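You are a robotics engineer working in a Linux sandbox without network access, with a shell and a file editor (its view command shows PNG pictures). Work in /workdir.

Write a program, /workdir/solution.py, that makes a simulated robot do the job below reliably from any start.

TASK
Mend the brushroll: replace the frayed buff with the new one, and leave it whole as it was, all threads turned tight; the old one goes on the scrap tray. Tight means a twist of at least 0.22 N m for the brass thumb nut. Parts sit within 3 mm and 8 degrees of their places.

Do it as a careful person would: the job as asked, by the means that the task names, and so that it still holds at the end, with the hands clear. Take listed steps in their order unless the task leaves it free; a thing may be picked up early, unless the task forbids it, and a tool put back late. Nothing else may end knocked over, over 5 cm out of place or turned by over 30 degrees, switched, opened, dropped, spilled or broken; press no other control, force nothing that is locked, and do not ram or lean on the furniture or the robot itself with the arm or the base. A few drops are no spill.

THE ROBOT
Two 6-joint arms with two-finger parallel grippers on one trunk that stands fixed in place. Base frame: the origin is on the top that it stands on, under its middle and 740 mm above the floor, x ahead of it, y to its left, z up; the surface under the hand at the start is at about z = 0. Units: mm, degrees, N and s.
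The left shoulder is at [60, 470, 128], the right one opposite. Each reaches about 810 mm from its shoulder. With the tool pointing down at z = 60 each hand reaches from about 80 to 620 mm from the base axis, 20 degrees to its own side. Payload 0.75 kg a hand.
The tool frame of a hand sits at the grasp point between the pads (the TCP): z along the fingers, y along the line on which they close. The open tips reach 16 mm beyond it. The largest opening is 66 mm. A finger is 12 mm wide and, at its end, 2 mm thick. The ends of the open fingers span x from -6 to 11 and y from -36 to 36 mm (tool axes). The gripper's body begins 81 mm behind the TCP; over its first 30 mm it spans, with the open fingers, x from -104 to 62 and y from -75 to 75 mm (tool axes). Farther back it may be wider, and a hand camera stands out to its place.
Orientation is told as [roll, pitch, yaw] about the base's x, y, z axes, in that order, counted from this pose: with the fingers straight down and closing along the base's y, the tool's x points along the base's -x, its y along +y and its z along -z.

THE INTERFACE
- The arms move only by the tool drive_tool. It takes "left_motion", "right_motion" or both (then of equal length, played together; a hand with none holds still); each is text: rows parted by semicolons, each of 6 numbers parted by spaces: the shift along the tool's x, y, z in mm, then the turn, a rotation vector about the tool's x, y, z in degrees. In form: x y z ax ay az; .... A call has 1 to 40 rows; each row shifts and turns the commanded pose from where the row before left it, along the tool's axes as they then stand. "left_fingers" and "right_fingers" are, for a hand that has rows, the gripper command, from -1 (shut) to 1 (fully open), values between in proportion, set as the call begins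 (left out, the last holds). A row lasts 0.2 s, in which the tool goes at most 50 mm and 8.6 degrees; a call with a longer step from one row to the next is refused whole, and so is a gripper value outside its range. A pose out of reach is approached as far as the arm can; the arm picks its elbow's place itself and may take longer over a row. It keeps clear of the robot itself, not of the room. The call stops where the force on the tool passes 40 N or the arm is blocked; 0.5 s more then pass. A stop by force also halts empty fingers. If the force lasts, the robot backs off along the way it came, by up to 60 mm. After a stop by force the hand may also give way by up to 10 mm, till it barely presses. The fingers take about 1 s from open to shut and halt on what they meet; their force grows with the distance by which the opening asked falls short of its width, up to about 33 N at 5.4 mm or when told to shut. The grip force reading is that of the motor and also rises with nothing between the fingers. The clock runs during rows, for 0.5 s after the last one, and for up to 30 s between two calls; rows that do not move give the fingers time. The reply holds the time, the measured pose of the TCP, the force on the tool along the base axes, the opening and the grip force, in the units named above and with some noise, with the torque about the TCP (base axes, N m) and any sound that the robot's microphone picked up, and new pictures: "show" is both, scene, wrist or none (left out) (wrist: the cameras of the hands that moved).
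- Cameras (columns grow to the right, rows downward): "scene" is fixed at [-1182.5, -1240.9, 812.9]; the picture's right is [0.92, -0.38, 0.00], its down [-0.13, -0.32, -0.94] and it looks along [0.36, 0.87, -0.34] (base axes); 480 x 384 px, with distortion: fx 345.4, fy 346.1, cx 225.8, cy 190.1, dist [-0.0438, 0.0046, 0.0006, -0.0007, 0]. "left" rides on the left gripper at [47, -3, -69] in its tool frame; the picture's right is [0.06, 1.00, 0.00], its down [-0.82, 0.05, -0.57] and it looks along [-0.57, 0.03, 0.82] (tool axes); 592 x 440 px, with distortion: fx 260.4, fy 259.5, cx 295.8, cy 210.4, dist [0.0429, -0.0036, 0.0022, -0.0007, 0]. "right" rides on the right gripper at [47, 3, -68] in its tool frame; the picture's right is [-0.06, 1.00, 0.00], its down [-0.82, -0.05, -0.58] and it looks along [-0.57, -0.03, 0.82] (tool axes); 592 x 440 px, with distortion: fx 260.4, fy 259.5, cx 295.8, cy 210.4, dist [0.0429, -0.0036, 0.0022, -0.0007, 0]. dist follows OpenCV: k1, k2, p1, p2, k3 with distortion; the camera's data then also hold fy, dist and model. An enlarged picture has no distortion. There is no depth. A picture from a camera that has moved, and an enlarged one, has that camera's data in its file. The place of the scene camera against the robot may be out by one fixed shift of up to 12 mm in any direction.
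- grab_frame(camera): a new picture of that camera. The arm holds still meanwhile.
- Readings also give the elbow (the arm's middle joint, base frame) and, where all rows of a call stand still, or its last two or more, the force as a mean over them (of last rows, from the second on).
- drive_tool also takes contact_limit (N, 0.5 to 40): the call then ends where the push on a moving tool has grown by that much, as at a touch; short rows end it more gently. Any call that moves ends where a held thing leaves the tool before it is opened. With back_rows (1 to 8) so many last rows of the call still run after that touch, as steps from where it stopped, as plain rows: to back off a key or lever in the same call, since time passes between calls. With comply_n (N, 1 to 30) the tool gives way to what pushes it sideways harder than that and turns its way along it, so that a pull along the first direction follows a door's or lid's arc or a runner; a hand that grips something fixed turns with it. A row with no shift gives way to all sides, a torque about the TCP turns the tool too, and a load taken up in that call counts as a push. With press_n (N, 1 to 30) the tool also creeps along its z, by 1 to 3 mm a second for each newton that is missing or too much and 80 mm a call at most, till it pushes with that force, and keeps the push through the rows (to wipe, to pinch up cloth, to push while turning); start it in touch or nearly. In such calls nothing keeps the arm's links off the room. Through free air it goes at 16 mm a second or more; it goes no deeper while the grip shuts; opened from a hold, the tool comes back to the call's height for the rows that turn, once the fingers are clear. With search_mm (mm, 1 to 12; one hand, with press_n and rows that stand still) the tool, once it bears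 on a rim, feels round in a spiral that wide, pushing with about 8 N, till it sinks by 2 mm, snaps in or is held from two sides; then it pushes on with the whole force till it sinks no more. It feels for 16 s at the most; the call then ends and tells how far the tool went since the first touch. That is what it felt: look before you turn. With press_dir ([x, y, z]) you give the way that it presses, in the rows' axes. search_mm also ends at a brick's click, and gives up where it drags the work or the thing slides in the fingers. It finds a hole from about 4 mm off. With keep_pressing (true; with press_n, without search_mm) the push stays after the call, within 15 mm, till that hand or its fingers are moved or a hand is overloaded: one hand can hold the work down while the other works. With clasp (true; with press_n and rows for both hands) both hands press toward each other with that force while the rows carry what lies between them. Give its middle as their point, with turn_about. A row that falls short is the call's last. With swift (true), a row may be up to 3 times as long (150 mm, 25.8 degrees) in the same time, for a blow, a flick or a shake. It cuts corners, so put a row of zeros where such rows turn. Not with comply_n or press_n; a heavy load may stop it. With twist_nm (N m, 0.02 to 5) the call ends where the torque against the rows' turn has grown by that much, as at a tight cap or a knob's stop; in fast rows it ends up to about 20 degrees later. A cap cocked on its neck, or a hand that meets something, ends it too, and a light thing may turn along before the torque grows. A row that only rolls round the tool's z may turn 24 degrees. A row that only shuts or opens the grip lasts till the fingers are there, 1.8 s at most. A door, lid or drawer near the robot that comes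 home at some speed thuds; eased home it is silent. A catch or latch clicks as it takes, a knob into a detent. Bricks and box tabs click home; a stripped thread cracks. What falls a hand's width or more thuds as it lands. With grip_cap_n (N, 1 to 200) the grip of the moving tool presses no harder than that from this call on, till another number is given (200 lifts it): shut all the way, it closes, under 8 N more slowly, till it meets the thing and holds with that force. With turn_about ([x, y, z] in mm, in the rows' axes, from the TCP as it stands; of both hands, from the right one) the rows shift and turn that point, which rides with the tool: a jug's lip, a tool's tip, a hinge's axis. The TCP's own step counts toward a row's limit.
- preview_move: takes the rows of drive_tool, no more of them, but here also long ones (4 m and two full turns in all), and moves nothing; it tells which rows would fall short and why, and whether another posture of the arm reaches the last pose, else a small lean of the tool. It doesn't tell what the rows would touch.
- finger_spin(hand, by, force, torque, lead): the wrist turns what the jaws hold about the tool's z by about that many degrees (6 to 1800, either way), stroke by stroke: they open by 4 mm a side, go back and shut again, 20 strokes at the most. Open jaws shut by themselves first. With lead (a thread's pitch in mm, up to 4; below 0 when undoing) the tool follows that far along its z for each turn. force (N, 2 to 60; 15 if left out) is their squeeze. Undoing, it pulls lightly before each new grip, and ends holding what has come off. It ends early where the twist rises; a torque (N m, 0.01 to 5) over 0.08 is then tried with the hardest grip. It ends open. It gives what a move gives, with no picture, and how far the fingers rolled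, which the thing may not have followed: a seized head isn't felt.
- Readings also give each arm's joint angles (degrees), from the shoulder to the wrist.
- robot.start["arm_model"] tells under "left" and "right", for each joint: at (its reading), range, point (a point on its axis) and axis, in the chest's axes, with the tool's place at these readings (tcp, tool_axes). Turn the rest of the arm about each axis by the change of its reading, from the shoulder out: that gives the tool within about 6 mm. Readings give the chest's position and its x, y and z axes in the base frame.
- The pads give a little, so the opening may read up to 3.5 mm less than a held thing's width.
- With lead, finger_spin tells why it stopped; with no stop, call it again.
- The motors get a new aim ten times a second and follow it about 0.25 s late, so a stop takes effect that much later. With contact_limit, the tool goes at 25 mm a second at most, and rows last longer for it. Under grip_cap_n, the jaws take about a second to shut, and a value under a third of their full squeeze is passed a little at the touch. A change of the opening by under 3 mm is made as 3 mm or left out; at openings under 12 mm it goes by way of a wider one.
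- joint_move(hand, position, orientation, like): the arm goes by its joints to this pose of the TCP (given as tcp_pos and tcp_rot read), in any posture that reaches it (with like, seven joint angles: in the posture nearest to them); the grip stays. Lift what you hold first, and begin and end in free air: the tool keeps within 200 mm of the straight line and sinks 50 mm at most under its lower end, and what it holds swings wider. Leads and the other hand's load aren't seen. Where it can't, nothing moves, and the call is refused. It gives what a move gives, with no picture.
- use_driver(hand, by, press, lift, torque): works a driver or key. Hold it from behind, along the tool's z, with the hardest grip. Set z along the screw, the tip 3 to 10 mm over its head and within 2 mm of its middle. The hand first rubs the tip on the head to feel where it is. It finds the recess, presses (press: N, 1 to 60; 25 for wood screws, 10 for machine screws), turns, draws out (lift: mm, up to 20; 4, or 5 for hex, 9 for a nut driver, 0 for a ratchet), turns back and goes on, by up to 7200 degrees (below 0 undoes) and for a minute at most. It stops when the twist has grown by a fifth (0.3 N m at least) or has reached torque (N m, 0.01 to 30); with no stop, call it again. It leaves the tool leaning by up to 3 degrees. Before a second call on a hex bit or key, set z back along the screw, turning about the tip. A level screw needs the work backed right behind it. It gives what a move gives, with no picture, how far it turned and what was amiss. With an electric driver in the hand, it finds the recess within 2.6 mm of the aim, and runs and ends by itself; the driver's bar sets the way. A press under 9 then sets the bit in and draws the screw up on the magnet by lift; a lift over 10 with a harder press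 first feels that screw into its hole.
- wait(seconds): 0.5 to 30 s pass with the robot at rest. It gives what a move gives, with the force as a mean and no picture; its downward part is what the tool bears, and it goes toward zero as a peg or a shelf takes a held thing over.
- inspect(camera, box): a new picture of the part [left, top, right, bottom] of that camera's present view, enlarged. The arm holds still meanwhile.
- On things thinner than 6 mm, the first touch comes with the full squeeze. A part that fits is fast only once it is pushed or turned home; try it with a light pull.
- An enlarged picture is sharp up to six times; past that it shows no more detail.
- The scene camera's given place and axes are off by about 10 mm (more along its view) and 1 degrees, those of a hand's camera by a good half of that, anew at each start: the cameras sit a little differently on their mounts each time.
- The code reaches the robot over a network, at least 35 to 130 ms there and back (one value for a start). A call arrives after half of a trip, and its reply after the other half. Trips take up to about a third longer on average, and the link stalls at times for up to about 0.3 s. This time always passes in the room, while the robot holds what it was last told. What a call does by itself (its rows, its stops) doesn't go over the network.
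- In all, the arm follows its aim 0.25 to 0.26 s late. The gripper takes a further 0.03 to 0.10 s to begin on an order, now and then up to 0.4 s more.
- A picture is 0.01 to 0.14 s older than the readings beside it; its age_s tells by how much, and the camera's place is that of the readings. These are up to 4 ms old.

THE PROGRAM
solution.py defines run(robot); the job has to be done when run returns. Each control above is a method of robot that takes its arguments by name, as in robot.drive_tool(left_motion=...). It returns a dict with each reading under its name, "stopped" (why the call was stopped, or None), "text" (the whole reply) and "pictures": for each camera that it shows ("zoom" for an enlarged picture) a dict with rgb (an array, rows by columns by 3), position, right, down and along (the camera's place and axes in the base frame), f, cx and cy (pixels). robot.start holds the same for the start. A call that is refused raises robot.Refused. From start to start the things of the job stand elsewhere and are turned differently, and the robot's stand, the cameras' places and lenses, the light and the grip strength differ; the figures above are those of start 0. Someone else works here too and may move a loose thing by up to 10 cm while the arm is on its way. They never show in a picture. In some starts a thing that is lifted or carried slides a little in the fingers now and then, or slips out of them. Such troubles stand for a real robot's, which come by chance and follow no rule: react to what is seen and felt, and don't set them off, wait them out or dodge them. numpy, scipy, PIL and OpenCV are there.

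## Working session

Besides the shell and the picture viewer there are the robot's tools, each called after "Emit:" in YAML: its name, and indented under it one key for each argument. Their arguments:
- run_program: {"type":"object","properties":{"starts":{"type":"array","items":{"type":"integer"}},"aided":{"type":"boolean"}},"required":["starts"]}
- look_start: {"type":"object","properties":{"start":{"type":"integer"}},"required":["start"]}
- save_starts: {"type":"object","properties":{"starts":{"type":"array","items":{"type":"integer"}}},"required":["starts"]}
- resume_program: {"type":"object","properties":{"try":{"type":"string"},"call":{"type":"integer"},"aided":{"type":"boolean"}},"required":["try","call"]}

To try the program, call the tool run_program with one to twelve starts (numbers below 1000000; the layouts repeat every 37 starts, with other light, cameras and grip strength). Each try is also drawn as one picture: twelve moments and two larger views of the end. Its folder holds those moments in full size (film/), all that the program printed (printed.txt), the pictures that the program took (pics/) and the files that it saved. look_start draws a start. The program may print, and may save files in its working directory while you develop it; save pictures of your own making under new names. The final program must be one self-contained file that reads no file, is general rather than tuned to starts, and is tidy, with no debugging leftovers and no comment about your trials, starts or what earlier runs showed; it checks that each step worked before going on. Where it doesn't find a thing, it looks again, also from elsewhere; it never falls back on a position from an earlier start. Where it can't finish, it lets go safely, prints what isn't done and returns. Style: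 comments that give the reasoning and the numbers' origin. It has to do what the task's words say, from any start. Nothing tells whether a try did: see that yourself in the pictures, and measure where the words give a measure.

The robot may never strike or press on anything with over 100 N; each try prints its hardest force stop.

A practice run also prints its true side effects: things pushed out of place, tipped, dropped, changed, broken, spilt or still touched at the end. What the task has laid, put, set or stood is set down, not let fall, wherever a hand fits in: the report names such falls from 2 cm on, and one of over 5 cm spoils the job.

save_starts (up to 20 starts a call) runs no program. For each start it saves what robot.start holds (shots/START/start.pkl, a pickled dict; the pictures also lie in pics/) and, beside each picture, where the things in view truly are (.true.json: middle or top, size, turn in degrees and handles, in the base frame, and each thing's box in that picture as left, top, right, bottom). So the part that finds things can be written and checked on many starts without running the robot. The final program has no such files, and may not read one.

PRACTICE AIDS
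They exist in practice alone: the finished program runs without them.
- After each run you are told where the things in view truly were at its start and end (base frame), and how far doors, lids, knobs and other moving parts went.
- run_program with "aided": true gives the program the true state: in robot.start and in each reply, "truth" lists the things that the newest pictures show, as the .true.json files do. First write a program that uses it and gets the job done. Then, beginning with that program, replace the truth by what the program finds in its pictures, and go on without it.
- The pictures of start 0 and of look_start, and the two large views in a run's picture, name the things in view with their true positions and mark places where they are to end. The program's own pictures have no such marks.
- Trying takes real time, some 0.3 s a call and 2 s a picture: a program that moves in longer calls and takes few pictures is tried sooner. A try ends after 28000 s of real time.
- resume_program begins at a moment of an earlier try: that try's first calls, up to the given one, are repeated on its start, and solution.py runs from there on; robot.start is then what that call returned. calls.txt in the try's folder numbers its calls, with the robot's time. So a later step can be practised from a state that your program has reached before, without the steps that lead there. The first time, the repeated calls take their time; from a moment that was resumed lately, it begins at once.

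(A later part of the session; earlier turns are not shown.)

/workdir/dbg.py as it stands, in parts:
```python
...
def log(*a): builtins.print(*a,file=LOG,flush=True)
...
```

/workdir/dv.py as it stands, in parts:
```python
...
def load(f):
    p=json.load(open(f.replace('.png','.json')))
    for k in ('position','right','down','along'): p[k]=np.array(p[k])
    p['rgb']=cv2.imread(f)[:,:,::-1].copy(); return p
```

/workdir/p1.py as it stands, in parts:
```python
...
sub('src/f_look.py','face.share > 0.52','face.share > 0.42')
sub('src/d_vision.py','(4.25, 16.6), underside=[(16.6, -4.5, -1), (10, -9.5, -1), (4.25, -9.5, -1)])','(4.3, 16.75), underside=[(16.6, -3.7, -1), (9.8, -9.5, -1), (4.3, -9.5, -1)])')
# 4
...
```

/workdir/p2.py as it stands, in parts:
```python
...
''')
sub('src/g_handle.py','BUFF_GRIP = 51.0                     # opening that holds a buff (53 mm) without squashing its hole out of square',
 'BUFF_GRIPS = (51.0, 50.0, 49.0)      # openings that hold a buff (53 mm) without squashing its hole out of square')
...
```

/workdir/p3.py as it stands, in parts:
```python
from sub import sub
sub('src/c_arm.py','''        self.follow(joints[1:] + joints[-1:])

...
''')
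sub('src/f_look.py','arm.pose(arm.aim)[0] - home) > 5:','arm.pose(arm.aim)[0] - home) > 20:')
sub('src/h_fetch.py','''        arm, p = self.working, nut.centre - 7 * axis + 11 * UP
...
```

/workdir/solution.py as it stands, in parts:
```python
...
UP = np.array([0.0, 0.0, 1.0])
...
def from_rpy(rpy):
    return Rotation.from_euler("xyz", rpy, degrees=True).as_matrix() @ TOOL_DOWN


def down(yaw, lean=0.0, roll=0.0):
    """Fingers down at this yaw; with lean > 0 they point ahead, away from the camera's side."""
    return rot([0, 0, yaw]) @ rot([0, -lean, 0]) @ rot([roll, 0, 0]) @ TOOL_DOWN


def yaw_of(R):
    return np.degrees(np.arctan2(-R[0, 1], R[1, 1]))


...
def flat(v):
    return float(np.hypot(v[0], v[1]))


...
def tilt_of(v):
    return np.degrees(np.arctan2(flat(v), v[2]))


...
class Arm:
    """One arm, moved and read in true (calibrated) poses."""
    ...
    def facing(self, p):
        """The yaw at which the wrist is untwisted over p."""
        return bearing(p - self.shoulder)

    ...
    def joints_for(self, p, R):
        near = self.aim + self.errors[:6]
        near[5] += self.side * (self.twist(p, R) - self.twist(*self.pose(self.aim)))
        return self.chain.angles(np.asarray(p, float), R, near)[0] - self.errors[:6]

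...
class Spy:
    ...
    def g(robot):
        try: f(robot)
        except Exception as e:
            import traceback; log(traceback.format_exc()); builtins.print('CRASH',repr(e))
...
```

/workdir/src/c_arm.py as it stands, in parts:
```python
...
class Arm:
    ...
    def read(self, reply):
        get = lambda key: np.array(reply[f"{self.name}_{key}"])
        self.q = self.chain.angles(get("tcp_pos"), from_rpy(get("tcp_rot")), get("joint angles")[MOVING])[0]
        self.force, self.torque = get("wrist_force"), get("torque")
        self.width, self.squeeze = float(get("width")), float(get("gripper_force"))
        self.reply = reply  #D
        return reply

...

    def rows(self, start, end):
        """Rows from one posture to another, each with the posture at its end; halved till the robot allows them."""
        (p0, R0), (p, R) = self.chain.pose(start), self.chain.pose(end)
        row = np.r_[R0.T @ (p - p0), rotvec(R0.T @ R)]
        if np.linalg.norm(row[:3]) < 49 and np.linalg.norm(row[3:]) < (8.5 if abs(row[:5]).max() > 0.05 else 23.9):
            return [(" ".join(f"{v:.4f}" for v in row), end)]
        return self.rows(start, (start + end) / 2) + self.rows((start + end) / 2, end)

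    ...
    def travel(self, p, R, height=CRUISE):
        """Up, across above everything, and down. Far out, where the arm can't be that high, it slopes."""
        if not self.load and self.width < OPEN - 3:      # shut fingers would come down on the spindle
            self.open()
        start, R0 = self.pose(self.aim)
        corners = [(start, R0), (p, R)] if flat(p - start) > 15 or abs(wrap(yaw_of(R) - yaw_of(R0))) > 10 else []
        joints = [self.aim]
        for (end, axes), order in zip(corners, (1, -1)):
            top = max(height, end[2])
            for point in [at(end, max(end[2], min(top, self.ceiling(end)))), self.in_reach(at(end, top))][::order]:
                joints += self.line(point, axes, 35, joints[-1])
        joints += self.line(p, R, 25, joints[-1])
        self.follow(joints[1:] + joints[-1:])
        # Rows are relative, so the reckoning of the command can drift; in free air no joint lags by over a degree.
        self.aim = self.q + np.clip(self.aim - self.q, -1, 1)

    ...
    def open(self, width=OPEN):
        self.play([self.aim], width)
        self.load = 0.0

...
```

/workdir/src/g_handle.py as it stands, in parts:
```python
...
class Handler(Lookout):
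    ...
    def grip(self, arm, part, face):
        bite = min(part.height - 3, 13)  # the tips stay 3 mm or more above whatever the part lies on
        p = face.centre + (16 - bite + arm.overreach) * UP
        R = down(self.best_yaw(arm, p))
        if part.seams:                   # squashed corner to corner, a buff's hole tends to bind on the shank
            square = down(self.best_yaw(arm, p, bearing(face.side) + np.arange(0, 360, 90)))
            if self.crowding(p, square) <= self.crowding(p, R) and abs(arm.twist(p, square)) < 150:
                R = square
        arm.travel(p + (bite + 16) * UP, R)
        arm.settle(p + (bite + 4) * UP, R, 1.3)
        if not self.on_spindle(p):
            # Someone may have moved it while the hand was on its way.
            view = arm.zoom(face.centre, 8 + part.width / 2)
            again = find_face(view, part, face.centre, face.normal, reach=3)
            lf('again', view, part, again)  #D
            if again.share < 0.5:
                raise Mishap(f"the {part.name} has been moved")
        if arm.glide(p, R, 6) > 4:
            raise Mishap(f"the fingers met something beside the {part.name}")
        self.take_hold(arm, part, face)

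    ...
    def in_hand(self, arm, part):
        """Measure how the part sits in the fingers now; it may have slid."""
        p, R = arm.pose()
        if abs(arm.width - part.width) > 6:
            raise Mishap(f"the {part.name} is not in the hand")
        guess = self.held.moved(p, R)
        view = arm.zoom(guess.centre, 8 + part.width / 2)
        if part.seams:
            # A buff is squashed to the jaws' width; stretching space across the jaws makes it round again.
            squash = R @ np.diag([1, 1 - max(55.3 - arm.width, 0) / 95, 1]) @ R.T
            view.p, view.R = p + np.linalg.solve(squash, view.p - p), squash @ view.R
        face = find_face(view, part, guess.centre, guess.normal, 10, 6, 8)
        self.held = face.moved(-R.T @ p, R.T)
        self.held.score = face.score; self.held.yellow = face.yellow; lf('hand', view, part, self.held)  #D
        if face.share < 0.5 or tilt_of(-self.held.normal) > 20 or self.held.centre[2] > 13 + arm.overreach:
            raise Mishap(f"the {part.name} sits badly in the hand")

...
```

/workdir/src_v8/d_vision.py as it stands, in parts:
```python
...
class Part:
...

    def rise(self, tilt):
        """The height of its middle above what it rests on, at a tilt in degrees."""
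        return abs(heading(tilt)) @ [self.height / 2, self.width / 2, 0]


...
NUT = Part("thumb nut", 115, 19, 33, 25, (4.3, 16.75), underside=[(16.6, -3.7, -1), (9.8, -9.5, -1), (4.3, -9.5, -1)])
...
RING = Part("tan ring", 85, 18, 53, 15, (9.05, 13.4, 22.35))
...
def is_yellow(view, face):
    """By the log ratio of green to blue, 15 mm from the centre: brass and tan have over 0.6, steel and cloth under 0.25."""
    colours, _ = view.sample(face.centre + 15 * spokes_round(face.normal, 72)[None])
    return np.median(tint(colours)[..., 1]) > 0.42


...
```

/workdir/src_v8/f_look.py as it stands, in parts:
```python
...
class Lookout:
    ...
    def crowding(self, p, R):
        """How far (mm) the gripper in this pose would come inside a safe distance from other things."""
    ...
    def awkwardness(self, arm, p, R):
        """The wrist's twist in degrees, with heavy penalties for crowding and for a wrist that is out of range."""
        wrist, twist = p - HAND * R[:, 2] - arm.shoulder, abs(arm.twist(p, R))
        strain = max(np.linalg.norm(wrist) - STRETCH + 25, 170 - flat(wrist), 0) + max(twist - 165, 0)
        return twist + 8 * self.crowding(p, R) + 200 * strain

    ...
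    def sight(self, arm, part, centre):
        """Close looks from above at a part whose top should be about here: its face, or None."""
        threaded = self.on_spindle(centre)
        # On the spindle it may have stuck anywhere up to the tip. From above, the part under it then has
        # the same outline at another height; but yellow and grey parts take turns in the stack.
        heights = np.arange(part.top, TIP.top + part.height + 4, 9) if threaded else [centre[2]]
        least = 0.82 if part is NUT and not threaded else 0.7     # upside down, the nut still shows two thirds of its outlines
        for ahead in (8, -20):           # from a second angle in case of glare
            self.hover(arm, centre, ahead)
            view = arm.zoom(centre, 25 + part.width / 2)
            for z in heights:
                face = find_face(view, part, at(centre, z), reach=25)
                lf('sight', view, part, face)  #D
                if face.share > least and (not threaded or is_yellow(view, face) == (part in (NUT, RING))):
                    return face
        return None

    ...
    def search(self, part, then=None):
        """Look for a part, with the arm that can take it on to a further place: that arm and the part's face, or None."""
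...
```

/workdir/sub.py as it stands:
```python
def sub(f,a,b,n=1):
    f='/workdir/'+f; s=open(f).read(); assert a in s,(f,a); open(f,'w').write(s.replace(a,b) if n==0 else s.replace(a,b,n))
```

```bash
cd /workdir && ./lg 051_start289 'TRUE\|glide\|stroke\|waited\|SEE sight\|SEE aslant' | cut -c1-130 | head -70; grep -n "TRUE buff" runs/051_start289/log.txt | tail -5; grep -n "TRUE brushroll stand" runs/051_start289/log.txt | tail -3
```

```text
calib 0.14226792457136803 3609 [ 0.49 -0.06 0.28 -1.98 0.79 2.08 -1.03 1.12 6.02 -0.02 0.05 -0.14] [ 0.66 0.35 0.01 -1.43 0.74 -2.
stand [222. 88. 0.] tray [ 138. -120. 0.]
at foot [222. 90. 0.] None False 19:58:18
outlines [126. -98. 18.] [ 148. -144. 18.] blobs [ 334. -528. 33.8] [ 144. -148. 33.8] [ 168. -104. 33.8] [420. 222. 33.8] [ 412. 
calib 0.14183128359736358 3921 [ 0.54 -0.06 0.25 -1.94 0.83 2.13 -1.12 0.96 6.21 -0.04 0.06 -0.14] [ 0.68 0.26 -0.04 -1.41 0.84 -2
stand [222. 90. 0.] tray [ 138. -120. 0.]
outlines [ 356. -562. 18.] [284. 470. 18.] [126. -98. 18.] [406. 518. 18.] [216. 474. 18.] [ 148. -144. 18.] [464. 352. 18.] blobs
outlines [398. 506. 18.] [ 352. -574. 18.] [126. -98. 18.] [ 148. -144. 18.] blobs [388. 504. 33.8] [ 336. -568. 33.8] [ 140. -102
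 SEE stand v173 thumb nut [220.4 94.6 134.9] n [-0.01 0.06 1. ] share 0.88 score 0.82 y1 side -35.2
pressing c369 t=946 l [219.5 94.6 133.5] [0.6 -0.7 -0.4] F [-0.2 2.5 14.3] Tz -0.03 w 32.9 22.0 
at foot [224. 90. 0.] None False 20:28:04
 SEE stand v177 thumb nut [222.8 94.9 136.4] n [-0.01 0.02 1. ] share 0.83 score 0.83 y1 side 38.3
pressing c402 t=1092 l [223.1 96.1 137.0] [0.2 -0.3 -45.2] F [-0.2 1.6 10.4] Tz -0.04 w 33.3 22.9 
at foot [226. 98. 0.] [152. 100. 0.] 74.02702209328699 20:43:27
 SEE stand v187 thumb nut [223.6 101.6 135.4] n [-0.03 0.05 1. ] share 0.87 score 0.84 y1 side 2.3
pressing c446 t=1276 l [223.1 100.9 136.9] [-0.1 -0.4 -1.7] F [-1.6 5.0 14.1] Tz -0.01 w 33.3 22.6 
at foot [232. 92. 0.] [154. 104. 0.] 78.91767862779544 20:45:55
 SEE stand v197 thumb nut [219.6 120.1 155.8] n [-0.25 0.18 0.95] share 0.66 score 0.86 y0 side 17.3
 settled 1 [0.45 0.4 0.39]
pinched c484 t=1380 l [149.4 105.2 21.0] [0.1 -30.1 -8.8] F [0.1 0.5 1.5] Tz -0.01 w 0.0 10.3 
pulled c487 t=1404 l [110.4 110.1 30.9] [1.2 -30.7 -9.1] F [0.5 -1.0 -2.2] Tz -0.07 w 0.0 10.0 
at foot [230. 92. 0.] None False 20:46:59
outlines [286. 480. 18.] blobs [400. 110. 33.8] [416. 220. 33.8] [430. 320. 33.8] [294. 512. 33.8] [450. 112. 33.8] [392. 176. 33.
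calib 0.1437862588547371 3632 [ 0.52 -0.03 0.24 -1.95 0.8 2.09 -1. 1.02 6.02 -0.05 0.06 -0.14] [ 0.67 0.24 0.12 -1.45 0.71 -2.92 5
stand [232. 96. 0.] tray [ 138. -120. 0.]
outlines [ 354. -560. 18.] [ 148. -150. 18.] [406. 518. 18.] [216. 476. 18.] blobs [ 140. -134. 33.8] [384. 492. 33.8] [482. 366. 
274:      TRUE buff [243.0, 49.0, 10.0] -96.0 2
281:      TRUE buff [243.0, 48.0, 9.0] -94.0 1
288:      TRUE buff [244.0, 48.0, 9.0] -94.0 1
294:      TRUE buff [244.0, 48.0, 9.0] -94.0 0
300:      TRUE buff [244.0, 48.0, 9.0] -95.0 0
293:      TRUE brushroll stand [233.0, 104.0, 78.0] -59.0 10
299:      TRUE brushroll stand [232.0, 105.0, 77.0] -59.0 12
306:      TRUE brushroll stand [232.0, 105.0, 77.0] -59.0 11
```

```bash
cd /workdir && python - <<'E'
import glob,re,os
tot=0;res=[]
for f in sorted(glob.glob('runs/0[3-5]*/log.txt')):
    L=open(f).read().split('\n')
    if not any('gripped thumb nut' in l for l in L): continue
    tot+=1; last=None; ev=[]
    for l in L:
        m=re.match(r'gripped (.*?) c\d',l)
        if m: last=m.group(1)
        if l.startswith('unloaded') : ev.append('U:'+str(last))
        if l.startswith('turn up'): ev.append('T')
    if any('nut' in e for e in ev): print(f.split('/')[1], ev, 'DONE' if any(l.startswith('DONE') for l in L) else [l for l in L if l.startswith('TROUBLE')])
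print(tot)
E
cat rp.py mz.py; cat dbg.py
```

```text
033_start8 ['U:thumb nut'] ['TROUBLE the thumb nut could not be put aside']
039_start77 ['U:thumb nut'] DONE
039_start82 ['U:thumb nut'] DONE
039_start87 ['U:thumb nut', 'T'] ['TROUBLE the thumb nut is nowhere to be seen']
047_start137 ['U:thumb nut'] DONE
051_start279 ['U:thumb nut', 'T', 'U:thumb nut', 'T', 'T'] DONE
051_start294 ['U:thumb nut', 'T', 'U:thumb nut', 'T', 'T', 'U:thumb nut', 'T', 'U:thumb nut', 'U:thumb nut'] ['TROUBLE the thumb nut is nowhere to be seen']
87
# replay a run offline with its own solution.py, and print where aim and reading drift apart
import sys,os,pickle,numpy as np
d=sys.argv[1]; upto=int(sys.argv[2]); os.makedirs('/tmp/rp',exist_ok=True); os.chdir('/tmp/rp')
g={}; exec(open(f'/workdir/runs/{d}/solution.py').read(),g)
g['seen_by']=lambda v:(setattr(v,'tag','v'),v)[1]; g['resave']=lambda v:None
g['find_tumbled']=lambda views,part,near:g['Face'](near,g['UP'],0.0)
f=open(f'/workdir/runs/{d}/replies.pkl','rb')
class End(BaseException): pass
calls=[]
class R:
    class Refused(Exception): pass
    start=pickle.load(f)
    def __getattr__(s,n):
        def call(**k):
            if len(calls)>=upto: raise End
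            calls.append((n,k)); return pickle.load(f)
        return call
Arm=g['Arm']; play=Arm.play; rec=[]
def p2(self,*a,**k):
    r=play(self,*a,**k); rec.append((len(calls),self.name,self.pose(self.aim)[0],self.pose()[0]-self.pose(self.aim)[0],self.aim-self.q,self.reply['text'],calls[-1])); return r
Arm.play=p2
try: g['run'](R())
except End: pass
pickle.dump(rec,open('/tmp/rp/rec.pkl','wb'))
import sys,glob,os,cv2,numpy as np
d,a,b=sys.argv[1],int(sys.argv[2]),int(sys.argv[3]); S=int(sys.argv[4]) if len(sys.argv)>4 else 200
fs=[f for f in sorted(glob.glob(f'runs/{d}/pics/*.png'),key=lambda f:int(os.path.basename(f).split('_')[0])) if a<=int(os.path.basename(f).split('_')[0])<=b]
ims=[]
for f in fs:
    im=cv2.resize(cv2.imread(f),(S,S),interpolation=cv2.INTER_AREA); cv2.putText(im,os.path.basename(f)[:-4],(3,14),0,0.5,(0,255,255),1); ims.append(im)
n=1400//S
ims+=[np.zeros_like(ims[0])]*(-len(ims)%n)
cv2.imwrite('m1.png',np.vstack([np.hstack(ims[i:i+n]) for i in range(0,len(ims),n)])); print(len(fs))

import pickle, time, builtins, os
np.set_printoptions(precision=2, suppress=True, linewidth=190)
LOG=open('log.txt','w'); COUNT=[0,0]; REPLAY=None; EXTRA=False
def log(*a): builtins.print(*a,file=LOG,flush=True)
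def v1(v): return '['+' '.join('%.1f'%x for x in v)+']'
def st(a,tag=''):
    p,R=a.pose(); log(tag,'c%d t=%.0f'%(COUNT[1],a.reply['clock']),a.name[0],v1(p),v1(to_rpy(R)),'F',v1(a.force),'Tz',a.torque[2],'w',a.width,a.squeeze,'lag',v1(a.aim-a.q),a.reply['stopped'] or '',a.reply.get('sound') or '')
def seen_by(v):
    COUNT[0]+=1; name='v%03d'%COUNT[0]; v.tag=name
    pickle.dump(dict(rgb=v.rgb,f=v.f,centre=v.centre,dist=v.dist,p=v.p,R=v.R,tool=v.tool(),width=v.width,load=v.load),open(name+'.pkl','wb'))
    return v
def resave(views):
    for v in views: pickle.dump(dict(rgb=v.rgb,f=v.f,centre=v.centre,dist=v.dist,p=v.p,R=v.R,tool=v.tool(),width=v.width,load=v.load),open(v.tag+'.pkl','wb'))
def lf(tag,v,part,f): log('  SEE',tag,v.tag,part.name,v1(f.centre),'n',f.normal,'share %.2f score %.2f y%d side %.1f'%(f.share,getattr(f,'score',0),getattr(f,'yellow',0),wrap(bearing(f.side),90)))
KEY=('brushroll stand','buff','frayed buff','tan bristle ring','clamping flange','brass thumb nut','scrap tray')
class Spy:
    "counts calls, logs sounds and (when aided) every change of the true state"
    def __init__(s,r):
        s.r=r; s.Refused=r.Refused; s.last={}; s.old=open('/workdir/runs/%s/replies.pkl'%REPLAY[0],'rb') if REPLAY else None
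        s.start=pickle.load(s.old) if REPLAY else r.start; s.out=open('replies.pkl','wb'); s.note(s.start)
    def note(s,rep):
        pickle.dump(rep,s.out); s.out.flush()
        for t in rep.get('truth') or []:
            if t['name'] in KEY:
                k=(t['centre'],t['yaw'],t['tilt'])
                if s.last.get(t['name'])!=k: s.last[t['name']]=k; log('      TRUE',t['name'],*k)
        for l in rep.get('text','').splitlines():
            if any(w in l.lower() for w in ('sound','heard','short','left the','microphone')): log('      TEXT c%d'%COUNT[1],l[:300])
    def __getattr__(s,n):
        def f(**k):
            COUNT[1]+=1; rep=pickle.load(s.old) if REPLAY and COUNT[1]<=REPLAY[1] else getattr(s.r,n)(**k); s.note(rep); return rep
        return f
def guarded(f):
    def g(robot):
        try: f(robot)
        except Exception as e:
            import traceback; log(traceback.format_exc()); builtins.print('CRASH',repr(e))
    return g
def fresh(robot,old):
    "a new Job in the middle of an earlier try"
    now=robot.start; robot=Spy(robot); robot.start=pickle.load(open('/workdir/runs/%s/replies.pkl'%old,'rb')); j=Job(robot)
    for a in j.arms: a.read(now); a.aim=a.q.copy()
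    return robot,j
def to_rpy(R):
    return Rotation.from_matrix(R @ TOOL_DOWN).as_euler("xyz", degrees=True)
```

```bash
cd /workdir && ./lg 051_start279 'glide\|stroke\|waited\|TRUE [^b]\|TRUE bu\|TRUE brush' | grep -n "thumb nut\|turn\|MISHAP\|unloaded\|TEXT" | awk '!/TRUE/{if(l)print l; l=""; print} /TRUE/{l=$0}' | cut -c1-130 | sed -n 1,80p; python - <<'E'
import pickle,cv2,numpy as np
ims=[]
for t in ('v078','v079','v093','v102','v128','v129','v131','v052'):
    v=pickle.load(open(f'runs/051_start294/{t}.pkl','rb')); im=cv2.resize(v['rgb'][...,::-1],(350,350),interpolation=cv2.INTER_AREA).copy(); cv2.putText(im,t,(3,14),0,0.5,(0,255,255),1); ims.append(im)
cv2.imwrite('m1.png',np.vstack([np.hstack(ims[:4]),np.hstack(ims[4:])]))
E
```

```text
1: TRUE brass thumb nut [194.0, -34.0, 124.0] -16.0 0
9: SEE stand v024 thumb nut [192.9 -34.5 132.8] n [-0. -0. 1.] share 0.88 score 0.81 y1 side -4.5
20: TRUE brass thumb nut [197.0, -37.0, 124.0] -24.0 0
23: SEE stand v034 thumb nut [195.4 -37.6 133.7] n [-0. -0. 1.] share 0.88 score 0.80 y1 side 1.0
35: TRUE brass thumb nut [195.0, -40.0, 132.0] -25.0 7
38: SEE stand v044 thumb nut [193.5 -41.5 140.4] n [ 0.03 -0.14 0.99] share 0.86 score 0.53 y1 side -15.9
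42: TRUE brass thumb nut [193.0, -23.0, 124.0] -23.0 0
49: SEE sight v066 thumb nut [190.8 -23.2 133.3] n [-0.01 0. 1. ] share 0.99 score 0.80 y1 side -17.7
51:gripped thumb nut c222 t=679 r [190.7 -23.7 135.6] [0.1 0.4 73.9] F [-0.4 -0.8 0.2] Tz 0.05 w 33.2 22.2 
66: TRUE brass thumb nut [193.0, -23.0, 132.0] -3.0 0
67: SEE sight v067 thumb nut [190.8 -23.4 141.1] n [0. 0. 1.] share 0.99 score 0.77 y1 side -23.2
69:gripped thumb nut c282 t=811 r [190.8 -23.7 145.4] [-0.1 -0.4 73.4] F [1.0 1.4 1.8] Tz 0.04 w 32.3 22.1 
74: TRUE brass thumb nut [180.0, -186.0, 51.0] -8.0 1
75: SEE hand v068 thumb nut [-0.6 0.5 3.7] n [-0. -0. -1.] share 0.99 score 0.85 y1 side 9.7
80: TRUE brass thumb nut [176.0, -188.0, 10.0] -9.0 0
81:set down thumb nut short 2.1 c293 t=824 r [174.5 -188.0 22.8] [-0.2 0.0 68.1] F [-0.3 -2.4 8.0] Tz 0.08 w 32.3 22.1 
94: TEXT c369 stopped in row 4 (right hand): the held thing left the tool; the commanded pose is now the measured one
108: TEXT c435 stopped in row 2 (left hand): the held thing left the tool; the commanded pose is now the measured one
110:MISHAP the hand felt its load go
135: SEE sight v097 thumb nut [175.5 -188.0 17.7] n [ 0. -0. 1.] share 1.00 score 0.95 y1 side 16.3
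137: SEE again v098 thumb nut [174.8 -187.6 18.3] n [ 0. -0. 1.] share 1.00 score 0.93 y1 side -31.5
138:gripped thumb nut c569 t=1167 r [174.9 -189.4 20.0] [-0.0 0.3 67.7] F [0.3 0.0 3.8] Tz 0.02 w 32.3 21.9 
142: TRUE brass thumb nut [176.0, -243.0, 10.0] 15.0 180
143: TEXT c573 stopped in row 4 (right hand): the held thing left the tool; the commanded pose is now the measured one
145:MISHAP the hand felt its load go
146:unloaded c574 t=1172 r [176.8 -186.9 164.4] [-0.1 -0.2 67.4] F [-0.3 0.5 1.1] Tz 0.0 w 0.0 8.4 
147: SEE sight v099 thumb nut [164.4 -167.7 16.0] n [0. 0. 1.] share 0.00 score 0.07 y0 side 10.8
148: SEE sight v100 thumb nut [188.3 -211.2 17.3] n [-0.02 -0.02 1. ] share 0.12 score 0.06 y0 side 2.8
149: SEE aslant v101 thumb nut [208.4 -215.8 18.7] n [0.98 0.09 0.16] share 0.03 score 0.00 y0 side 0.0
150: SEE sight v107 thumb nut [188.8 -32.3 142.6] n [-0. 0.01 1. ] share 0.79 score 0.72 y0 side -9.2
151: SEE sight v107 thumb nut [188.8 -32.3 142.6] n [-0. 0.01 1. ] share 0.80 score 0.74 y0 side -9.2
152: SEE sight v107 thumb nut [188.6 -32.6 144.0] n [0.02 0.04 1. ] share 0.66 score 0.52 y0 side -9.3
153: SEE sight v108 thumb nut [187.4 -37.0 140.9] n [ 0. -0. 1.] share 0.81 score 0.77 y0 side -9.5
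154: SEE sight v108 thumb nut [187.4 -37.0 140.9] n [ 0.01 -0. 1. ] share 0.80 score 0.78 y0 side -9.5
155: SEE sight v108 thumb nut [187.6 -39.0 143.9] n [0.08 0.01 1. ] share 0.60 score 0.52 y0 side -8.4
157: SEE sight v112 thumb nut [176.9 -242.4 14.0] n [0.08 0.17 0.98] share 0.78 score 0.93 y1 side -35.0
158: SEE sight v113 thumb nut [177.1 -241.5 11.8] n [0.08 0.18 0.98] share 0.63 score 0.88 y1 side -24.0
159: SEE aslant v114 thumb nut [176.6 -244.2 -0.0] n [-0.01 -0. -1. ] share 0.74 score 0.00 y0 side 0.0
160:turn up 1863.2488922563475 [ 170.41 -245.77 19.81] [ -0. -40. 14.17] -40 99.51869342924238
162: TRUE brass thumb nut [177.0, -245.0, 10.0] 15.0 180
163:gripped thumb nut c635 t=1306 r [171.2 -245.4 19.2] [0.0 -40.0 14.1] F [0.3 -0.4 2.9] Tz 0.03 w 33.3 22.0 
166: TRUE brass thumb nut [177.0, -245.0, 34.0] 19.0 180
167: TEXT c639 stopped in row 2 (right hand): the held thing left the tool; the commanded pose is now the measured one
169:MISHAP the hand felt its load go
170:unloaded c640 t=1311 r [171.5 -245.3 52.9] [0.2 -40.0 14.0] F [0.3 -1.6 0.4] Tz 0.03 w 0.0 1.9 
171: SEE sight v120 thumb nut [179.5 -246.9 14.1] n [0.13 0.14 0.98] share 0.74 score 0.93 y1 side -14.2
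172: SEE sight v121 thumb nut [179.7 -246.3 13.1] n [0.12 0.18 0.98] share 0.62 score 0.87 y1 side -30.2
173: SEE aslant v122 thumb nut [179.0 -248.4 0.1] n [-0. 0. -1.] share 0.74 score 0.00 y0 side 0.0
174:turn up 1870.589113119539 [ 172.82 -250.04 20. ] [ 0. -40. 14.57] -40 99.77401124107155
176: TRUE brass thumb nut [179.0, -250.0, 10.0] 23.0 180
177:gripped thumb nut c673 t=1381 r [173.1 -250.1 20.2] [0.3 -39.9 14.2] F [0.2 -0.4 2.5] Tz 0.04 w 32.8 22.7 
189: TRUE brass thumb nut [191.0, -195.0, 19.0] -149.0 100
190:turned c685 t=1400 r [179.1 -189.6 26.4] [-0.4 40.1 157.0] F [0.9 0.7 0.7] Tz -0.01 w 32.5 21.0 
191: TRUE brass thumb nut [188.0, -195.0, 17.0] -114.0 90
192: SEE sight v128 thumb nut [190.1 -203.6 30.3] n [ 0.36 -0.07 0.93] share 0.43 score 0.33 y1 side -14.5
193: SEE sight v129 thumb nut [190.3 -204.0 19.6] n [ 0.28 -0.11 0.95] share 0.42 score 0.37 y1 side -18.7
194: SEE aslant v130 thumb nut [196.1 -199.5 17.2] n [ 0.91 -0.42 -0.02] share 0.65 score 0.00 y0 side 0.0
195:turn up 253.25258940855687 [ 190.61 -196.99 26.77] [ -0. 20. -24.87] 40 -30.986004771856585
197: TRUE brass thumb nut [187.0, -196.0, 17.0] -115.0 90
198:gripped thumb nut c719 t=1469 r [190.9 -198.3 26.2] [0.0 20.1 -24.5] F [0.8 1.0 2.1] Tz -0.02 w 33.0 22.2 
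207: TRUE brass thumb nut [176.0, -200.0, 36.0] 56.0 30
209:turned c727 t=1484 r [169.5 -204.9 46.5] [-0.3 -39.8 67.8] F [0.6 -0.2 0.8] Tz -0.01 w 33.0 22.9 
210: TRUE brass thumb nut [174.0, -205.0, 10.0] 41.0 0
213: SEE sight v136 thumb nut [174.2 -205.1 17.7] n [ 0. -0. 1.] share 1.00 score 0.95 y1 side 20.3
215: SEE again v137 thumb nut [173.3 -204.6 18.4] n [ 0. -0. 1.] share 1.00 score 0.93 y1 side -25.5
216: TRUE brass thumb nut [175.0, -205.0, 10.0] 42.0 0
217:gripped thumb nut c743 t=1504 r [173.9 -205.6 19.8] [0.0 0.1 66.7] F [0.8 -0.1 0.7] Tz -0.03 w 33.2 22.7 
221: TRUE brass thumb nut [212.0, 20.0, 166.0] 48.0 0
223: SEE hand v139 thumb nut [-0.9 0.2 0.9] n [ 0. 0. -1.] share 0.99 score 0.85 y1 side 1.0
271: TRUE brass thumb nut [193.0, -24.0, 124.0] 32.0 0
274: SEE sight v140 thumb nut [190.8 -24.2 133.9] n [0. 0.02 1. ] share 0.93 score 0.80 y1 side -20.2
```

View /workdir/m1.png

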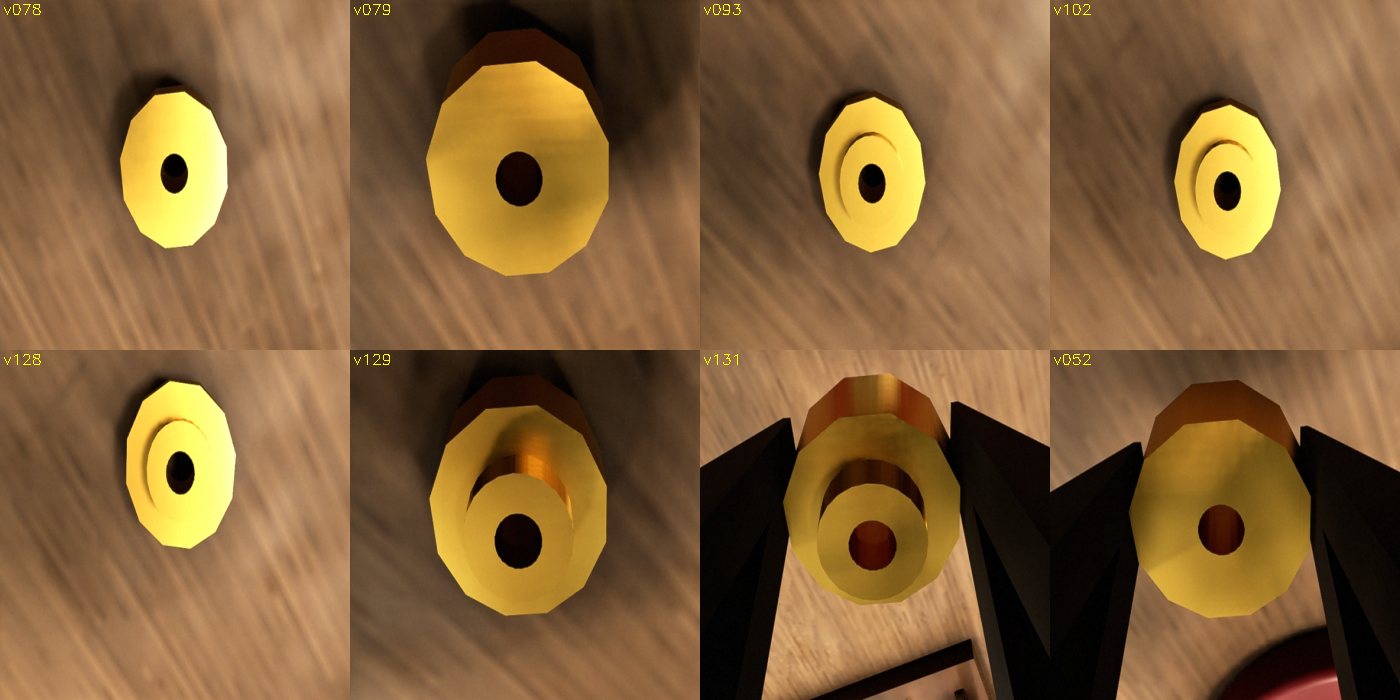

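```bash
cd /workdir && python - <<'E'
import glob,re,numpy as np
for tag in ('again','hand','sight'):
    S=[]
    for f in sorted(glob.glob('runs/0[3-5]*/log.txt')):
        for l in open(f):
            m=re.match(r'\s+SEE %s (v\d+) thumb nut \[(.*?)\] n \[(.*?)\] share ([\d.]+)'%tag,l)
            if m:
                c=np.array(m.group(2).split(),float); n=np.array(m.group(3).split(),float)
                if tag=='sight' and c[2]>60: continue
                S.append((float(m.group(4)),round(np.degrees(np.arcsin(min(1,np.hypot(*n[:2])))),1),c[2],f.split('/')[1],m.group(1)))
    S.sort()
    print(tag,len(S)); print([s for s in S if (0.7 if tag=='sight' else 0)<s[0]<0.95])
E
cat > t20.py <<'E'
import pickle,numpy as np,os
os.chdir('/tmp'); g={}; exec(open('/workdir/solution.py').read(),g); globals().update({k:v for k,v in g.items() if not k.startswith('__')})
class R: start=pickle.load(open('/workdir/runs/051_start294/replies.pkl','rb'))
a=Arm(R,'right'); print(a.chain.limits.T, a.q)
for p in ([222,-203,21],[321,-128,31],[311,-140,182],[311,-140,80],[180,-190,26],[180,-190,80],[380,-60,25],[380,-60,80]):
    p=np.array(p,float)
    for tw in (0,60,90,120,150):
        print(p,round(flat(p-a.shoulder)),tw,*[a.joints_for(p,down(a.facing(p)+tw,l)).round() for l in (-40,0,40)])
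E
python t20.py
```

```text
again 82
[(0.1, np.float64(0.0), np.float64(11.5), '047_start14', 'v152'), (0.23, np.float64(7.6), np.float64(14.2), '047_start137', 'v261'), (0.31, np.float64(0.6), np.float64(19.9), '042_start96', 'v300'), (0.38, np.float64(1.3), np.float64(21.1), '047_start143', 'v247'), (0.63, np.float64(11.0), np.float64(12.0), '051_start294', 'v129'), (0.73, np.float64(0.6), np.float64(37.3), '051_start294', 'v252')]
hand 176
[(0.4, np.float64(40.5), np.float64(20.2), '051_start294', 'v118'), (0.47, np.float64(39.8), np.float64(16.7), '051_start294', 'v127'), (0.59, np.float64(2.9), np.float64(-0.7), '051_start294', 'v254'), (0.6, np.float64(10.4), np.float64(6.9), '051_start294', 'v131'), (0.6, np.float64(24.3), np.float64(9.5), '051_start294', 'v255'), (0.75, np.float64(47.0), np.float64(7.9), '051_start294', 'v101'), (0.94, np.float64(0.8), np.float64(2.7), '033_start5', 'v070')]
sight 283
[(0.74, np.float64(11.0), np.float64(14.1), '051_start279', 'v120'), (0.75, np.float64(10.6), np.float64(12.6), '051_start294', 'v119'), (0.78, np.float64(10.8), np.float64(14.0), '051_start279', 'v112'), (0.79, np.float64(10.7), np.float64(14.0), '051_start294', 'v093'), (0.8, np.float64(10.6), np.float64(13.6), '051_start294', 'v102'), (0.81, np.float64(10.2), np.float64(13.4), '051_start294', 'v110'), (0.81, np.float64(10.8), np.float64(15.8), '039_start87', 'v083'), (0.88, np.float64(0.0), np.float64(17.7), '042_start96', 'v313'), (0.88, np.float64(8.2), np.float64(14.9), '051_start294', 'v128')]
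[[-175. -104.    2. -175. -105. -175.]
 [ 175.   70.  178.  175.  126.  175.]] [ 8.33  0.8  82.77 -0.04 97.59  8.18]
[ 222. -203.   21.] 312 0 [59. 30. 97.  0. 93. -0.] [ 59.   6. 126.  -0.  48.  -0.] [ 59.  -5. 155.   0.  -9.  -0.]
[ 222. -203.   21.] 312 60 [ 75.  23. 110. -27.  79. -31.] [ 59.   6. 126.  -0.  48. -60.] [  35.    7.  137.   58.   49. -129.]
[ 222. -203.   21.] 312 90 [ 81.  16. 123. -41.  65. -42.] [ 59.   6. 126.  -0.  48. -90.] [  36.   16.  123.   41.   65. -138.]
[ 222. -203.   21.] 312 120 [ 83.   7. 137. -58.  49. -51.] [  59.    6.  126.   -0.   48. -120.] [  42.   23.  110.   27.   79. -149.]
[ 222. -203.   21.] 312 150 [ 76.  -1. 149. -86.  29. -55.] [  59.    6.  126.   -0.   48. -150.] [  50.   28.  101.   14.   89. -164.]
[ 321. -128.   31.] 430 0 [ 53.  51.  55.   0. 113.  -0.] [53. 23. 97. -0. 60. -0.] [ 53.  10. 130.   2.   0.  -2.]
[ 321. -128.   31.] 430 60 [ 65.  40.  77. -28.  93. -41.] [ 53.  23.  97.  -0.  60. -60.] [  36.   21.  112.   53.   51. -113.]
[ 321. -128.   31.] 430 90 [ 69.  30.  95. -40.  73. -55.] [ 53.  23.  97.  -0.  60. -90.] [  36.   30.   95.   40.   73. -125.]
[ 321. -128.   31.] 430 120 [ 70.  21. 112. -53.  51. -67.] [  53.   23.   97.   -0.   60. -120.] [  40.   40.   77.   28.   93. -139.]
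[ 321. -128.   31.] 430 150 [ 64.  13. 125. -70.  27. -78.] [  53.   23.   97.   -0.   60. -150.] [  46.   48.   62.   15.  107. -157.]
[ 311. -140.  182.] 415 0 [ 53.  42.  44.   0. 134.  -0.] [53. 11. 84. -0. 84. -0.] [ 53. -11. 120.  -0.  31.  -0.]
[ 311. -140.  182.] 415 60 [ 66.  28.  68. -30. 111. -51.] [ 53.  11.  84.  -0.  84. -60.] [ 35.   4. 103.  42.  69. -92.]
[ 311. -140.  182.] 415 90 [ 70.  16.  86. -38.  91. -69.] [ 53.  11.  85.  -0.  84. -90.] [  36.   16.   86.   38.   91. -111.]
[ 311. -140.  182.] 415 120 [ 70.   4. 103. -42.  69. -88.] [  53.   11.   85.   -0.   84. -120.] [  40.   28.   68.   30.  111. -129.]
[ 311. -140.  182.] 415 150 [  65.   -6.  115.  -37.   45. -118.] [  53.   11.   85.   -0.   84. -150.] [  46.   37.   52.   18.  127. -151.]
[ 311. -140.   80.] 415 0 [ 53.  44.  59.   0. 117.  -0.] [53. 16. 98. -0. 66. -0.] [ 53.  -0. 131.  -0.   9.   0.]
[ 311. -140.   80.] 415 60 [ 66.  33.  79. -28.  97. -43.] [ 53.  16.  98.  -0.  66. -60.] [  35.   13.  113.   49.   56. -107.]
[ 311. -140.   80.] 415 90 [ 70.  23.  96. -39.  78. -58.] [ 53.  16.  98.  -0.  66. -90.] [  36.   23.   96.   39.   78. -122.]
[ 311. -140.   80.] 415 120 [ 70.  13. 113. -49.  56. -73.] [  53.   16.   98.   -0.   66. -120.] [  40.   33.   79.   28.   97. -137.]
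[ 311. -140.   80.] 415 150 [ 65.   4. 126. -56.  31. -93.] [  53.   16.   98.   -0.   66. -150.] [  46.   41.   65.   16.  111. -156.]
[ 180. -190.   26.] 305 0 [67. 29. 99.  0. 92. -0.] [ 67.   4. 127.  -0.  49.  -0.] [ 67.  -8. 156.   0.  -8.  -0.]
[ 180. -190.   26.] 305 60 [ 84.  22. 111. -27.  79. -31.] [ 67.   4. 127.  -0.  49. -60.] [  42.    5.  138.   58.   49. -129.]
[ 180. -190.   26.] 305 90 [ 90.  14. 124. -40.  66. -42.] [ 67.   4. 127.  -0.  49. -90.] [  44.   14.  124.   40.   66. -138.]
[ 180. -190.   26.] 305 120 [ 92.   5. 138. -58.  49. -51.] [  67.    4.  128.   -0.   49. -120.] [  50.   22.  111.   27.   79. -150.]
[ 180. -190.   26.] 305 150 [ 85.  -4. 151. -83.  29. -57.] [  67.    4.  128.   -0.   49. -150.] [  58.   27.  102.   13.   89. -164.]
[ 180. -190.   80.] 305 0 [ 67.  23.  97.   0. 101.  -0.] [ 67.  -3. 123.  -0.  60.  -0.] [ 67. -21. 152.  -0.   9.   0.]
[ 180. -190.   80.] 305 60 [ 84.  15. 109. -26.  88. -35.] [ 67.  -3. 123.  -0.  60. -60.] [  42.   -4.  135.   50.   57. -116.]
[ 180. -190.   80.] 305 90 [ 90.   7. 121. -38.  74. -49.] [ 67.  -3. 123.  -0.  60. -90.] [  44.    7.  121.   38.   74. -131.]
[ 180. -190.   80.] 305 120 [ 92.  -4. 135. -50.  57. -64.] [  67.   -3.  123.   -0.   60. -120.] [  50.   15.  109.   26.   88. -145.]
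[ 180. -190.   80.] 305 150 [ 85. -15. 147. -59.  34. -85.] [  67.   -3.  123.   -0.   60. -150.] [  58.   21.  100.   14.   97. -162.]
[380. -60.  25.] 520 0 [ 52.  81.  -2.   0. 141.  -0.] [52. 39. 70. -0. 71. -0.] [ 52.  23. 110.  -0.   7.   0.]
[380. -60.  25.] 520 60 [ 63.  64.  31. -31. 110. -54.] [ 52.  39.  70.  -0.  71. -60.] [  38.   34.   89.   49.   55. -102.]
[380. -60.  25.] 520 90 [ 66.  46.  66. -39.  81. -65.] [ 52.  39.  70.  -0.  71. -90.] [  38.   46.   66.   39.   81. -115.]
[380. -60.  25.] 520 120 [ 66.  34.  89. -49.  55. -78.] [  52.   39.   70.   -0.   71. -120.] [  41.   64.   31.   31.  110. -126.]
[380. -60.  25.] 520 150 [ 61.  26. 104. -57.  29. -95.] [  52.   39.   70.   -0.   71. -150.] [  46.   81.   -3.   20.  137. -147.]
[380. -60.  80.] 520 0 [ 52.  59.  31.   0. 128.  -0.] [52. 36. 64. -0. 79. -0.] [ 52.  16. 107.  -0.  16.  -0.]
[380. -60.  80.] 520 60 [ 63.  64.  20. -34. 119. -60.] [ 52.  36.  64.  -0.  79. -60.] [ 38.  29.  86.  45.  61. -95.]
[380. -60.  80.] 520 90 [ 66.  42.  63. -39.  87. -70.] [ 52.  36.  64.  -0.  79. -90.] [  38.   42.   63.   39.   87. -110.]
[380. -60.  80.] 520 120 [ 66.  29.  86. -45.  61. -85.] [  52.   36.   64.   -0.   79. -120.] [  41.   64.   20.   34.  119. -120.]
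[380. -60.  80.] 520 150 [  61.   20.  102.  -46.   34. -108.] [  52.   36.   64.   -0.   79. -150.] [  46.   60.   30.   16.  126. -153.]
```

```bash
cd /workdir && python - <<'E'
from sub import sub
sub('src/c_arm.py','''    def rows(self, start, end):''','''    def cramp(self, p, R):
        """Degrees by which a pose comes within 8 of a joint's limit, or within 25 of a straight wrist, whose joints whirl."""
        q, (low, high) = self.joints_for(p, R), self.chain.limits.T
        return max(25 - q[4], *(low + 8 - q), *(q - high + 8), 0)

    def rows(self, start, end):''')
sub('src/c_arm.py','''            top = max(height, end[2])
''','''            top, axes = max(height, end[2]), down(yaw_of(axes)) if end[2] < height - 50 else axes
''')
sub('src/c_arm.py','''"""Up, across above everything, and down. Far out, where the arm can't be that high, it slopes."""''','''"""Up, across above everything with the hand upright, and down. Far out, where the arm can't be that high, it slopes."""''')
sub('src/f_look.py','''        return twist + 8 * self.crowding(p, R) + 200 * strain''','''        cramp = arm.cramp(p, R) + arm.cramp(p + 60 * UP, R) if tilt_of(-R[:, 2]) > 1 else 0
        return twist + 8 * self.crowding(p, R) + 15 * cramp + 200 * strain''')
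E
python build.py; cat > t21.py <<'E'
import pickle,numpy as np,os,glob,re
os.chdir('/tmp'); g={}; exec(open('/workdir/solution.py').read(),g); globals().update({k:v for k,v in g.items() if not k.startswith('__')})
class R: start=pickle.load(open('/workdir/runs/051_start294/replies.pkl','rb'))
A={'r':Arm(R,'right'),'l':Arm(R,'left')}
for f in sorted(glob.glob('/workdir/runs/0[4-5]*/log.txt')):
    L=open(f).read().split('\n')
    for i,l in enumerate(L):
        m=re.match(r'turn up (\S+) \[(.*?)\] \[(.*?)\] (\S+) (\S+)',l)
        if m:
            s=next((re.search(r' t=\d+ ([lr]) ',x).group(1) for x in L[i:] if re.search(r' t=\d+ ([lr]) ',x)),'l')
            p=np.array(m.group(2).split(),float); Rr=from_rpy(np.array(m.group(3).split(),float))
            n=int(f.split('start')[1].split('/')[0])
            print(f.split('/')[3],n%37,s,p,m.group(3),m.group(4),m.group(5)[:5],'cramp %.0f %.0f'%(A[s].cramp(p,Rr),A[s].cramp(p+60*UP,Rr)),A[s].joints_for(p,Rr).round())
        m=re.match(r'pinched c\d+ t=\d+ ([lr]) \[(.*?)\] \[(.*?)\]',l)
        if m:
            s=m.group(1);p=np.array(m.group(2).split(),float); Rr=from_rpy(np.array(m.group(3).split(),float))
            if A[s].cramp(p,Rr): print('   pinch',f.split('/')[3],s,p,'cramp %.0f'%A[s].cramp(p,Rr),A[s].joints_for(p,Rr).round())
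E
python t21.py
```

```text
1629 lines
   pinch 040_start11 l [207.1 196.4  22.5] cramp 17 [ 63.  -6. 148.  -9.   8.  10.]
040_start2 2 l [252.49  83.41  34.91]   0.   -40.    -1.39 -40 9.941 cramp 0 0 [ 81.  21. 110. -52.  53. 113.]
   pinch 040_start20 l [201.   68.9  23.3] cramp 1 [ 64.  13. 122.  39.  24. -64.]
   pinch 040_start23 l [236.6 175.5  22. ] cramp 3 [ 49.   1. 139.  50.  22. -80.]
040_start29 29 l [352.49 748.92  37.35]  0.    0.   77.73 -40 49.86 cramp 0 0 [-44.  18. 104.   0.  58.  34.]
040_start29 29 l [347.47 746.39  36.3 ]  -0.   -20.    79.24 -40 29.93 cramp 0 0 [-37.  10. 119. -22.  38.  58.]
041_start2 2 l [245.86  64.16  35.02]   0.   -40.   -39.23 -40 8.931 cramp 1 0 [ 75.  14. 123. -68.  24.  95.]
   pinch 042_start30 r [227.2 -21.3  24.1] cramp 1 [ 65.  19. 111.  28.  24. -46.]
047_start12 12 l [158.57 274.82  38.45]   0.     0.   -95.46 -40 49.63 cramp 0 0 [ 63. -13. 144.  -0.  49. -32.]
   pinch 047_start137 l [313.5  93.1  23.8] cramp 2 [ 51.  16. 116.  33.  23. -55.]
   pinch 047_start137 l [294.3 135.   22.9] cramp 4 [ 49.  10. 127.  41.  21. -63.]
047_start14 14 l [329.49 356.45  53.08]    0.      0.   -174.76 -40 48.32 cramp 0 0 [  23.   -2.  128.   -0.   54. -152.]
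   pinch 047_start26 l [297.6  92.2  23.4] cramp 8 [ 56.  14. 120.  15.  17. -23.]
   pinch 047_start26 l [277.2 128.4  23. ] cramp 11 [ 55.   8. 129.  19.  14. -26.]
   pinch 047_start63 l [303.   96.2  21.6] cramp 7 [ 54.  15. 120.  23.  18. -35.]
   pinch 047_start63 l [290.1 137.5  23.7] cramp 8 [ 51.   9. 128.  34.  17. -49.]
   pinch 050_start205 l [202.2  75.2  21.7] cramp 2 [ 63.  12. 123.  39.  23. -65.]
051_start271 12 l [158.5  274.98  38.81]   0.     0.   -95.38 -40 49.42 cramp 0 0 [ 63. -13. 144.  -0.  50. -32.]
051_start273 14 l [329.76 355.99  52.81]    0.      0.   -174.73 -40 46.12 cramp 0 0 [  23.   -2.  128.   -0.   54. -152.]
   pinch 051_start279 l [193.1  67.3  20.1] cramp 5 [ 66.  12. 123.  36.  20. -55.]
051_start279 20 r [ 170.41 -245.77   19.81]  -0.   -40.    14.17 -40 99.51 cramp 0 0 [ 94.  -4. 153. -65.  44. 134.]
051_start279 20 r [ 172.82 -250.04   20.  ]   0.   -40.    14.57 -40 99.77 cramp 0 0 [ 93.  -5. 154. -66.  44. 134.]
051_start279 20 r [ 190.61 -196.99   26.77]  -0.    20.   -24.87 40 -30.9 cramp 0 0 [ 52.   6. 127.  24.  54.  61.]
   pinch 051_start282 l [232.3 164.3  21.6] cramp 5 [ 52.   2. 138.  48.  20. -73.]
051_start288 29 l [353.03 749.58  37.15]  0.    0.   77.94 40 -49.5 cramp 0 0 [-44.  18. 104.   0.  58.  34.]
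051_start288 29 l [350.02 746.44  35.76]   0.   -20.    78.84 -40 29.92 cramp 0 0 [-37.  11. 118. -22.  38.  57.]
   pinch 051_start290 l [159.  134.4  22.6] cramp 1 [ 84.   3. 137. -51.  24.  85.]
051_start294 35 r [ 244.55 -263.77   20.91] -0.   40.   42.03 40 -100. cramp 0 0 [ 46.  25. 107.   3.  88.   3.]
051_start294 35 r [ 221.99 -203.13   20.82]  -0.  -40.   56.9 -40 99.74 cramp 35 16 [ 60.  -5. 155.  12. -10. -10.]
051_start294 35 r [ 221.64 -202.65   20.72]   0.   -40.    51.08 -40 99.87 cramp 13 12 [  64.   -5.  154. -135.   12.  146.]
051_start294 35 r [ 223.74 -200.4    20.81]   0.   -40.    65.13 -40 99.63 cramp 14 13 [  54.   -5.  154.  141.   11. -150.]
```

```bash
cd /workdir && python - <<'E'
from sub import sub
sub('src/f_look.py','''        least = 0.82 if part is NUT and not threaded else 0.7     # upside down, the nut still shows two thirds of its outlines
''','')
sub('src/f_look.py','''                if face.share > least and (not threaded or is_yellow(view, face) == (part in (NUT, RING))):
                    return face
''','''                if threaded:
                    fits = is_yellow(view, face) == (part in (NUT, RING))
                else:                    # upside down, the nut's hole is higher than its rim, which looks like a tilt of 10 degrees
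                    fits = part is not NUT or (face.share > 0.82 and tilt_of(face.normal) < 5)
                if face.share > 0.7 and fits:
                    return face
''')
sub('src/g_handle.py','''            if again.share < 0.5:''','''            if again.share < part.least_share:''')
sub('src/g_handle.py','''        if face.share < 0.5 or tilt_of''','''        if face.share < part.least_share or tilt_of''')
sub('src/d_vision.py','''
    def rise(self, tilt):''','''        # The share of its outlines that proves a close view to be of its top; the nut's underside fits by 0.6.
        self.least_share = 0.75 if underside else 0.5

    def rise(self, tilt):''')
E
grep -l "drop" e2*.py e30.py; cat e30.py; cat e28.py | head -50
```

```text
STEPS=STEPS[:3]
def tools(robot,j):
    L=lambda n:robot.last.get(n,([0,0,0],0))
    rel=lambda:int(wrap(L('brass thumb nut')[1]-L('brushroll stand')[1]))
    def note(a,tag=''): print('%s%.2f@%d%s'%(tag,a.torque[2],rel(),' HEARD' if 'heard' in a.reply['text'] else ''),end=' ')
    def fresh_grip():
        a,face=j.locate(NUT); j.axis=at(face.centre,0); j.grip(a,NUT,face); a.load=0; return a
    def zs(): return 'z%d/%d/%d st%d,%d,%d'%(*[L(n)[0][2] for n in ('brass thumb nut','clamping flange','tan bristle ring')],*L('brushroll stand')[0][:2],L('brushroll stand')[1])
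    def breakaway():
        a=fresh_grip(); note(a,'|| g'); a.shut(HARDEST); note(a,'G'); r0=rel()
        for _ in range(4):
            a.roll(2.5,2.5); note(a)
            if rel()-r0>=3: break
        a.open(40); a.shut(HARDEST)
        for _ in range(2): a.roll(8,8); note(a,'f')
        a.roll(100,20); note(a,'free '); j.let_go(a); print(zs())
    return rel,note,fresh_grip,zs,breakaway
def run(robot):
    robot=Spy(robot); j=Job(robot); j.get_bearings()
    rel,note,fresh_grip,zs,breakaway=tools(robot,j)
    print('orig',zs(),end=' '); breakaway()
    k=int(abs(j.axis[0]))//2%3
    for mode in ('ASF'*2)[k:k+3]:
        a=fresh_grip(); print(mode,end=' ')
        if mode=='S':
            r=a.read(robot.finger_spin(hand=a.name,by=300,force=20,torque=0.35,lead=1)); note(a,'spin '); print(r['stopped'],r.get('fingers rolled'),end=' ')
            a.aim=a.q.copy()
        else:
            a.open(46); j.wind_up(a,150); a.shut(20); a.roll(-280,10,twist_nm=0.15); note(a,'stop ')
        if mode=='A':
            for _ in range(8): a.shut(HARDEST); a.roll(-6,6); note(a); a.open(40)
        if mode=='F':
            for _ in range(3): a.shut(HARDEST); a.roll(-20,20); note(a); a.open(40)
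        j.let_go(a); note(a,'open '); print(zs(),end=' '); breakaway()
```

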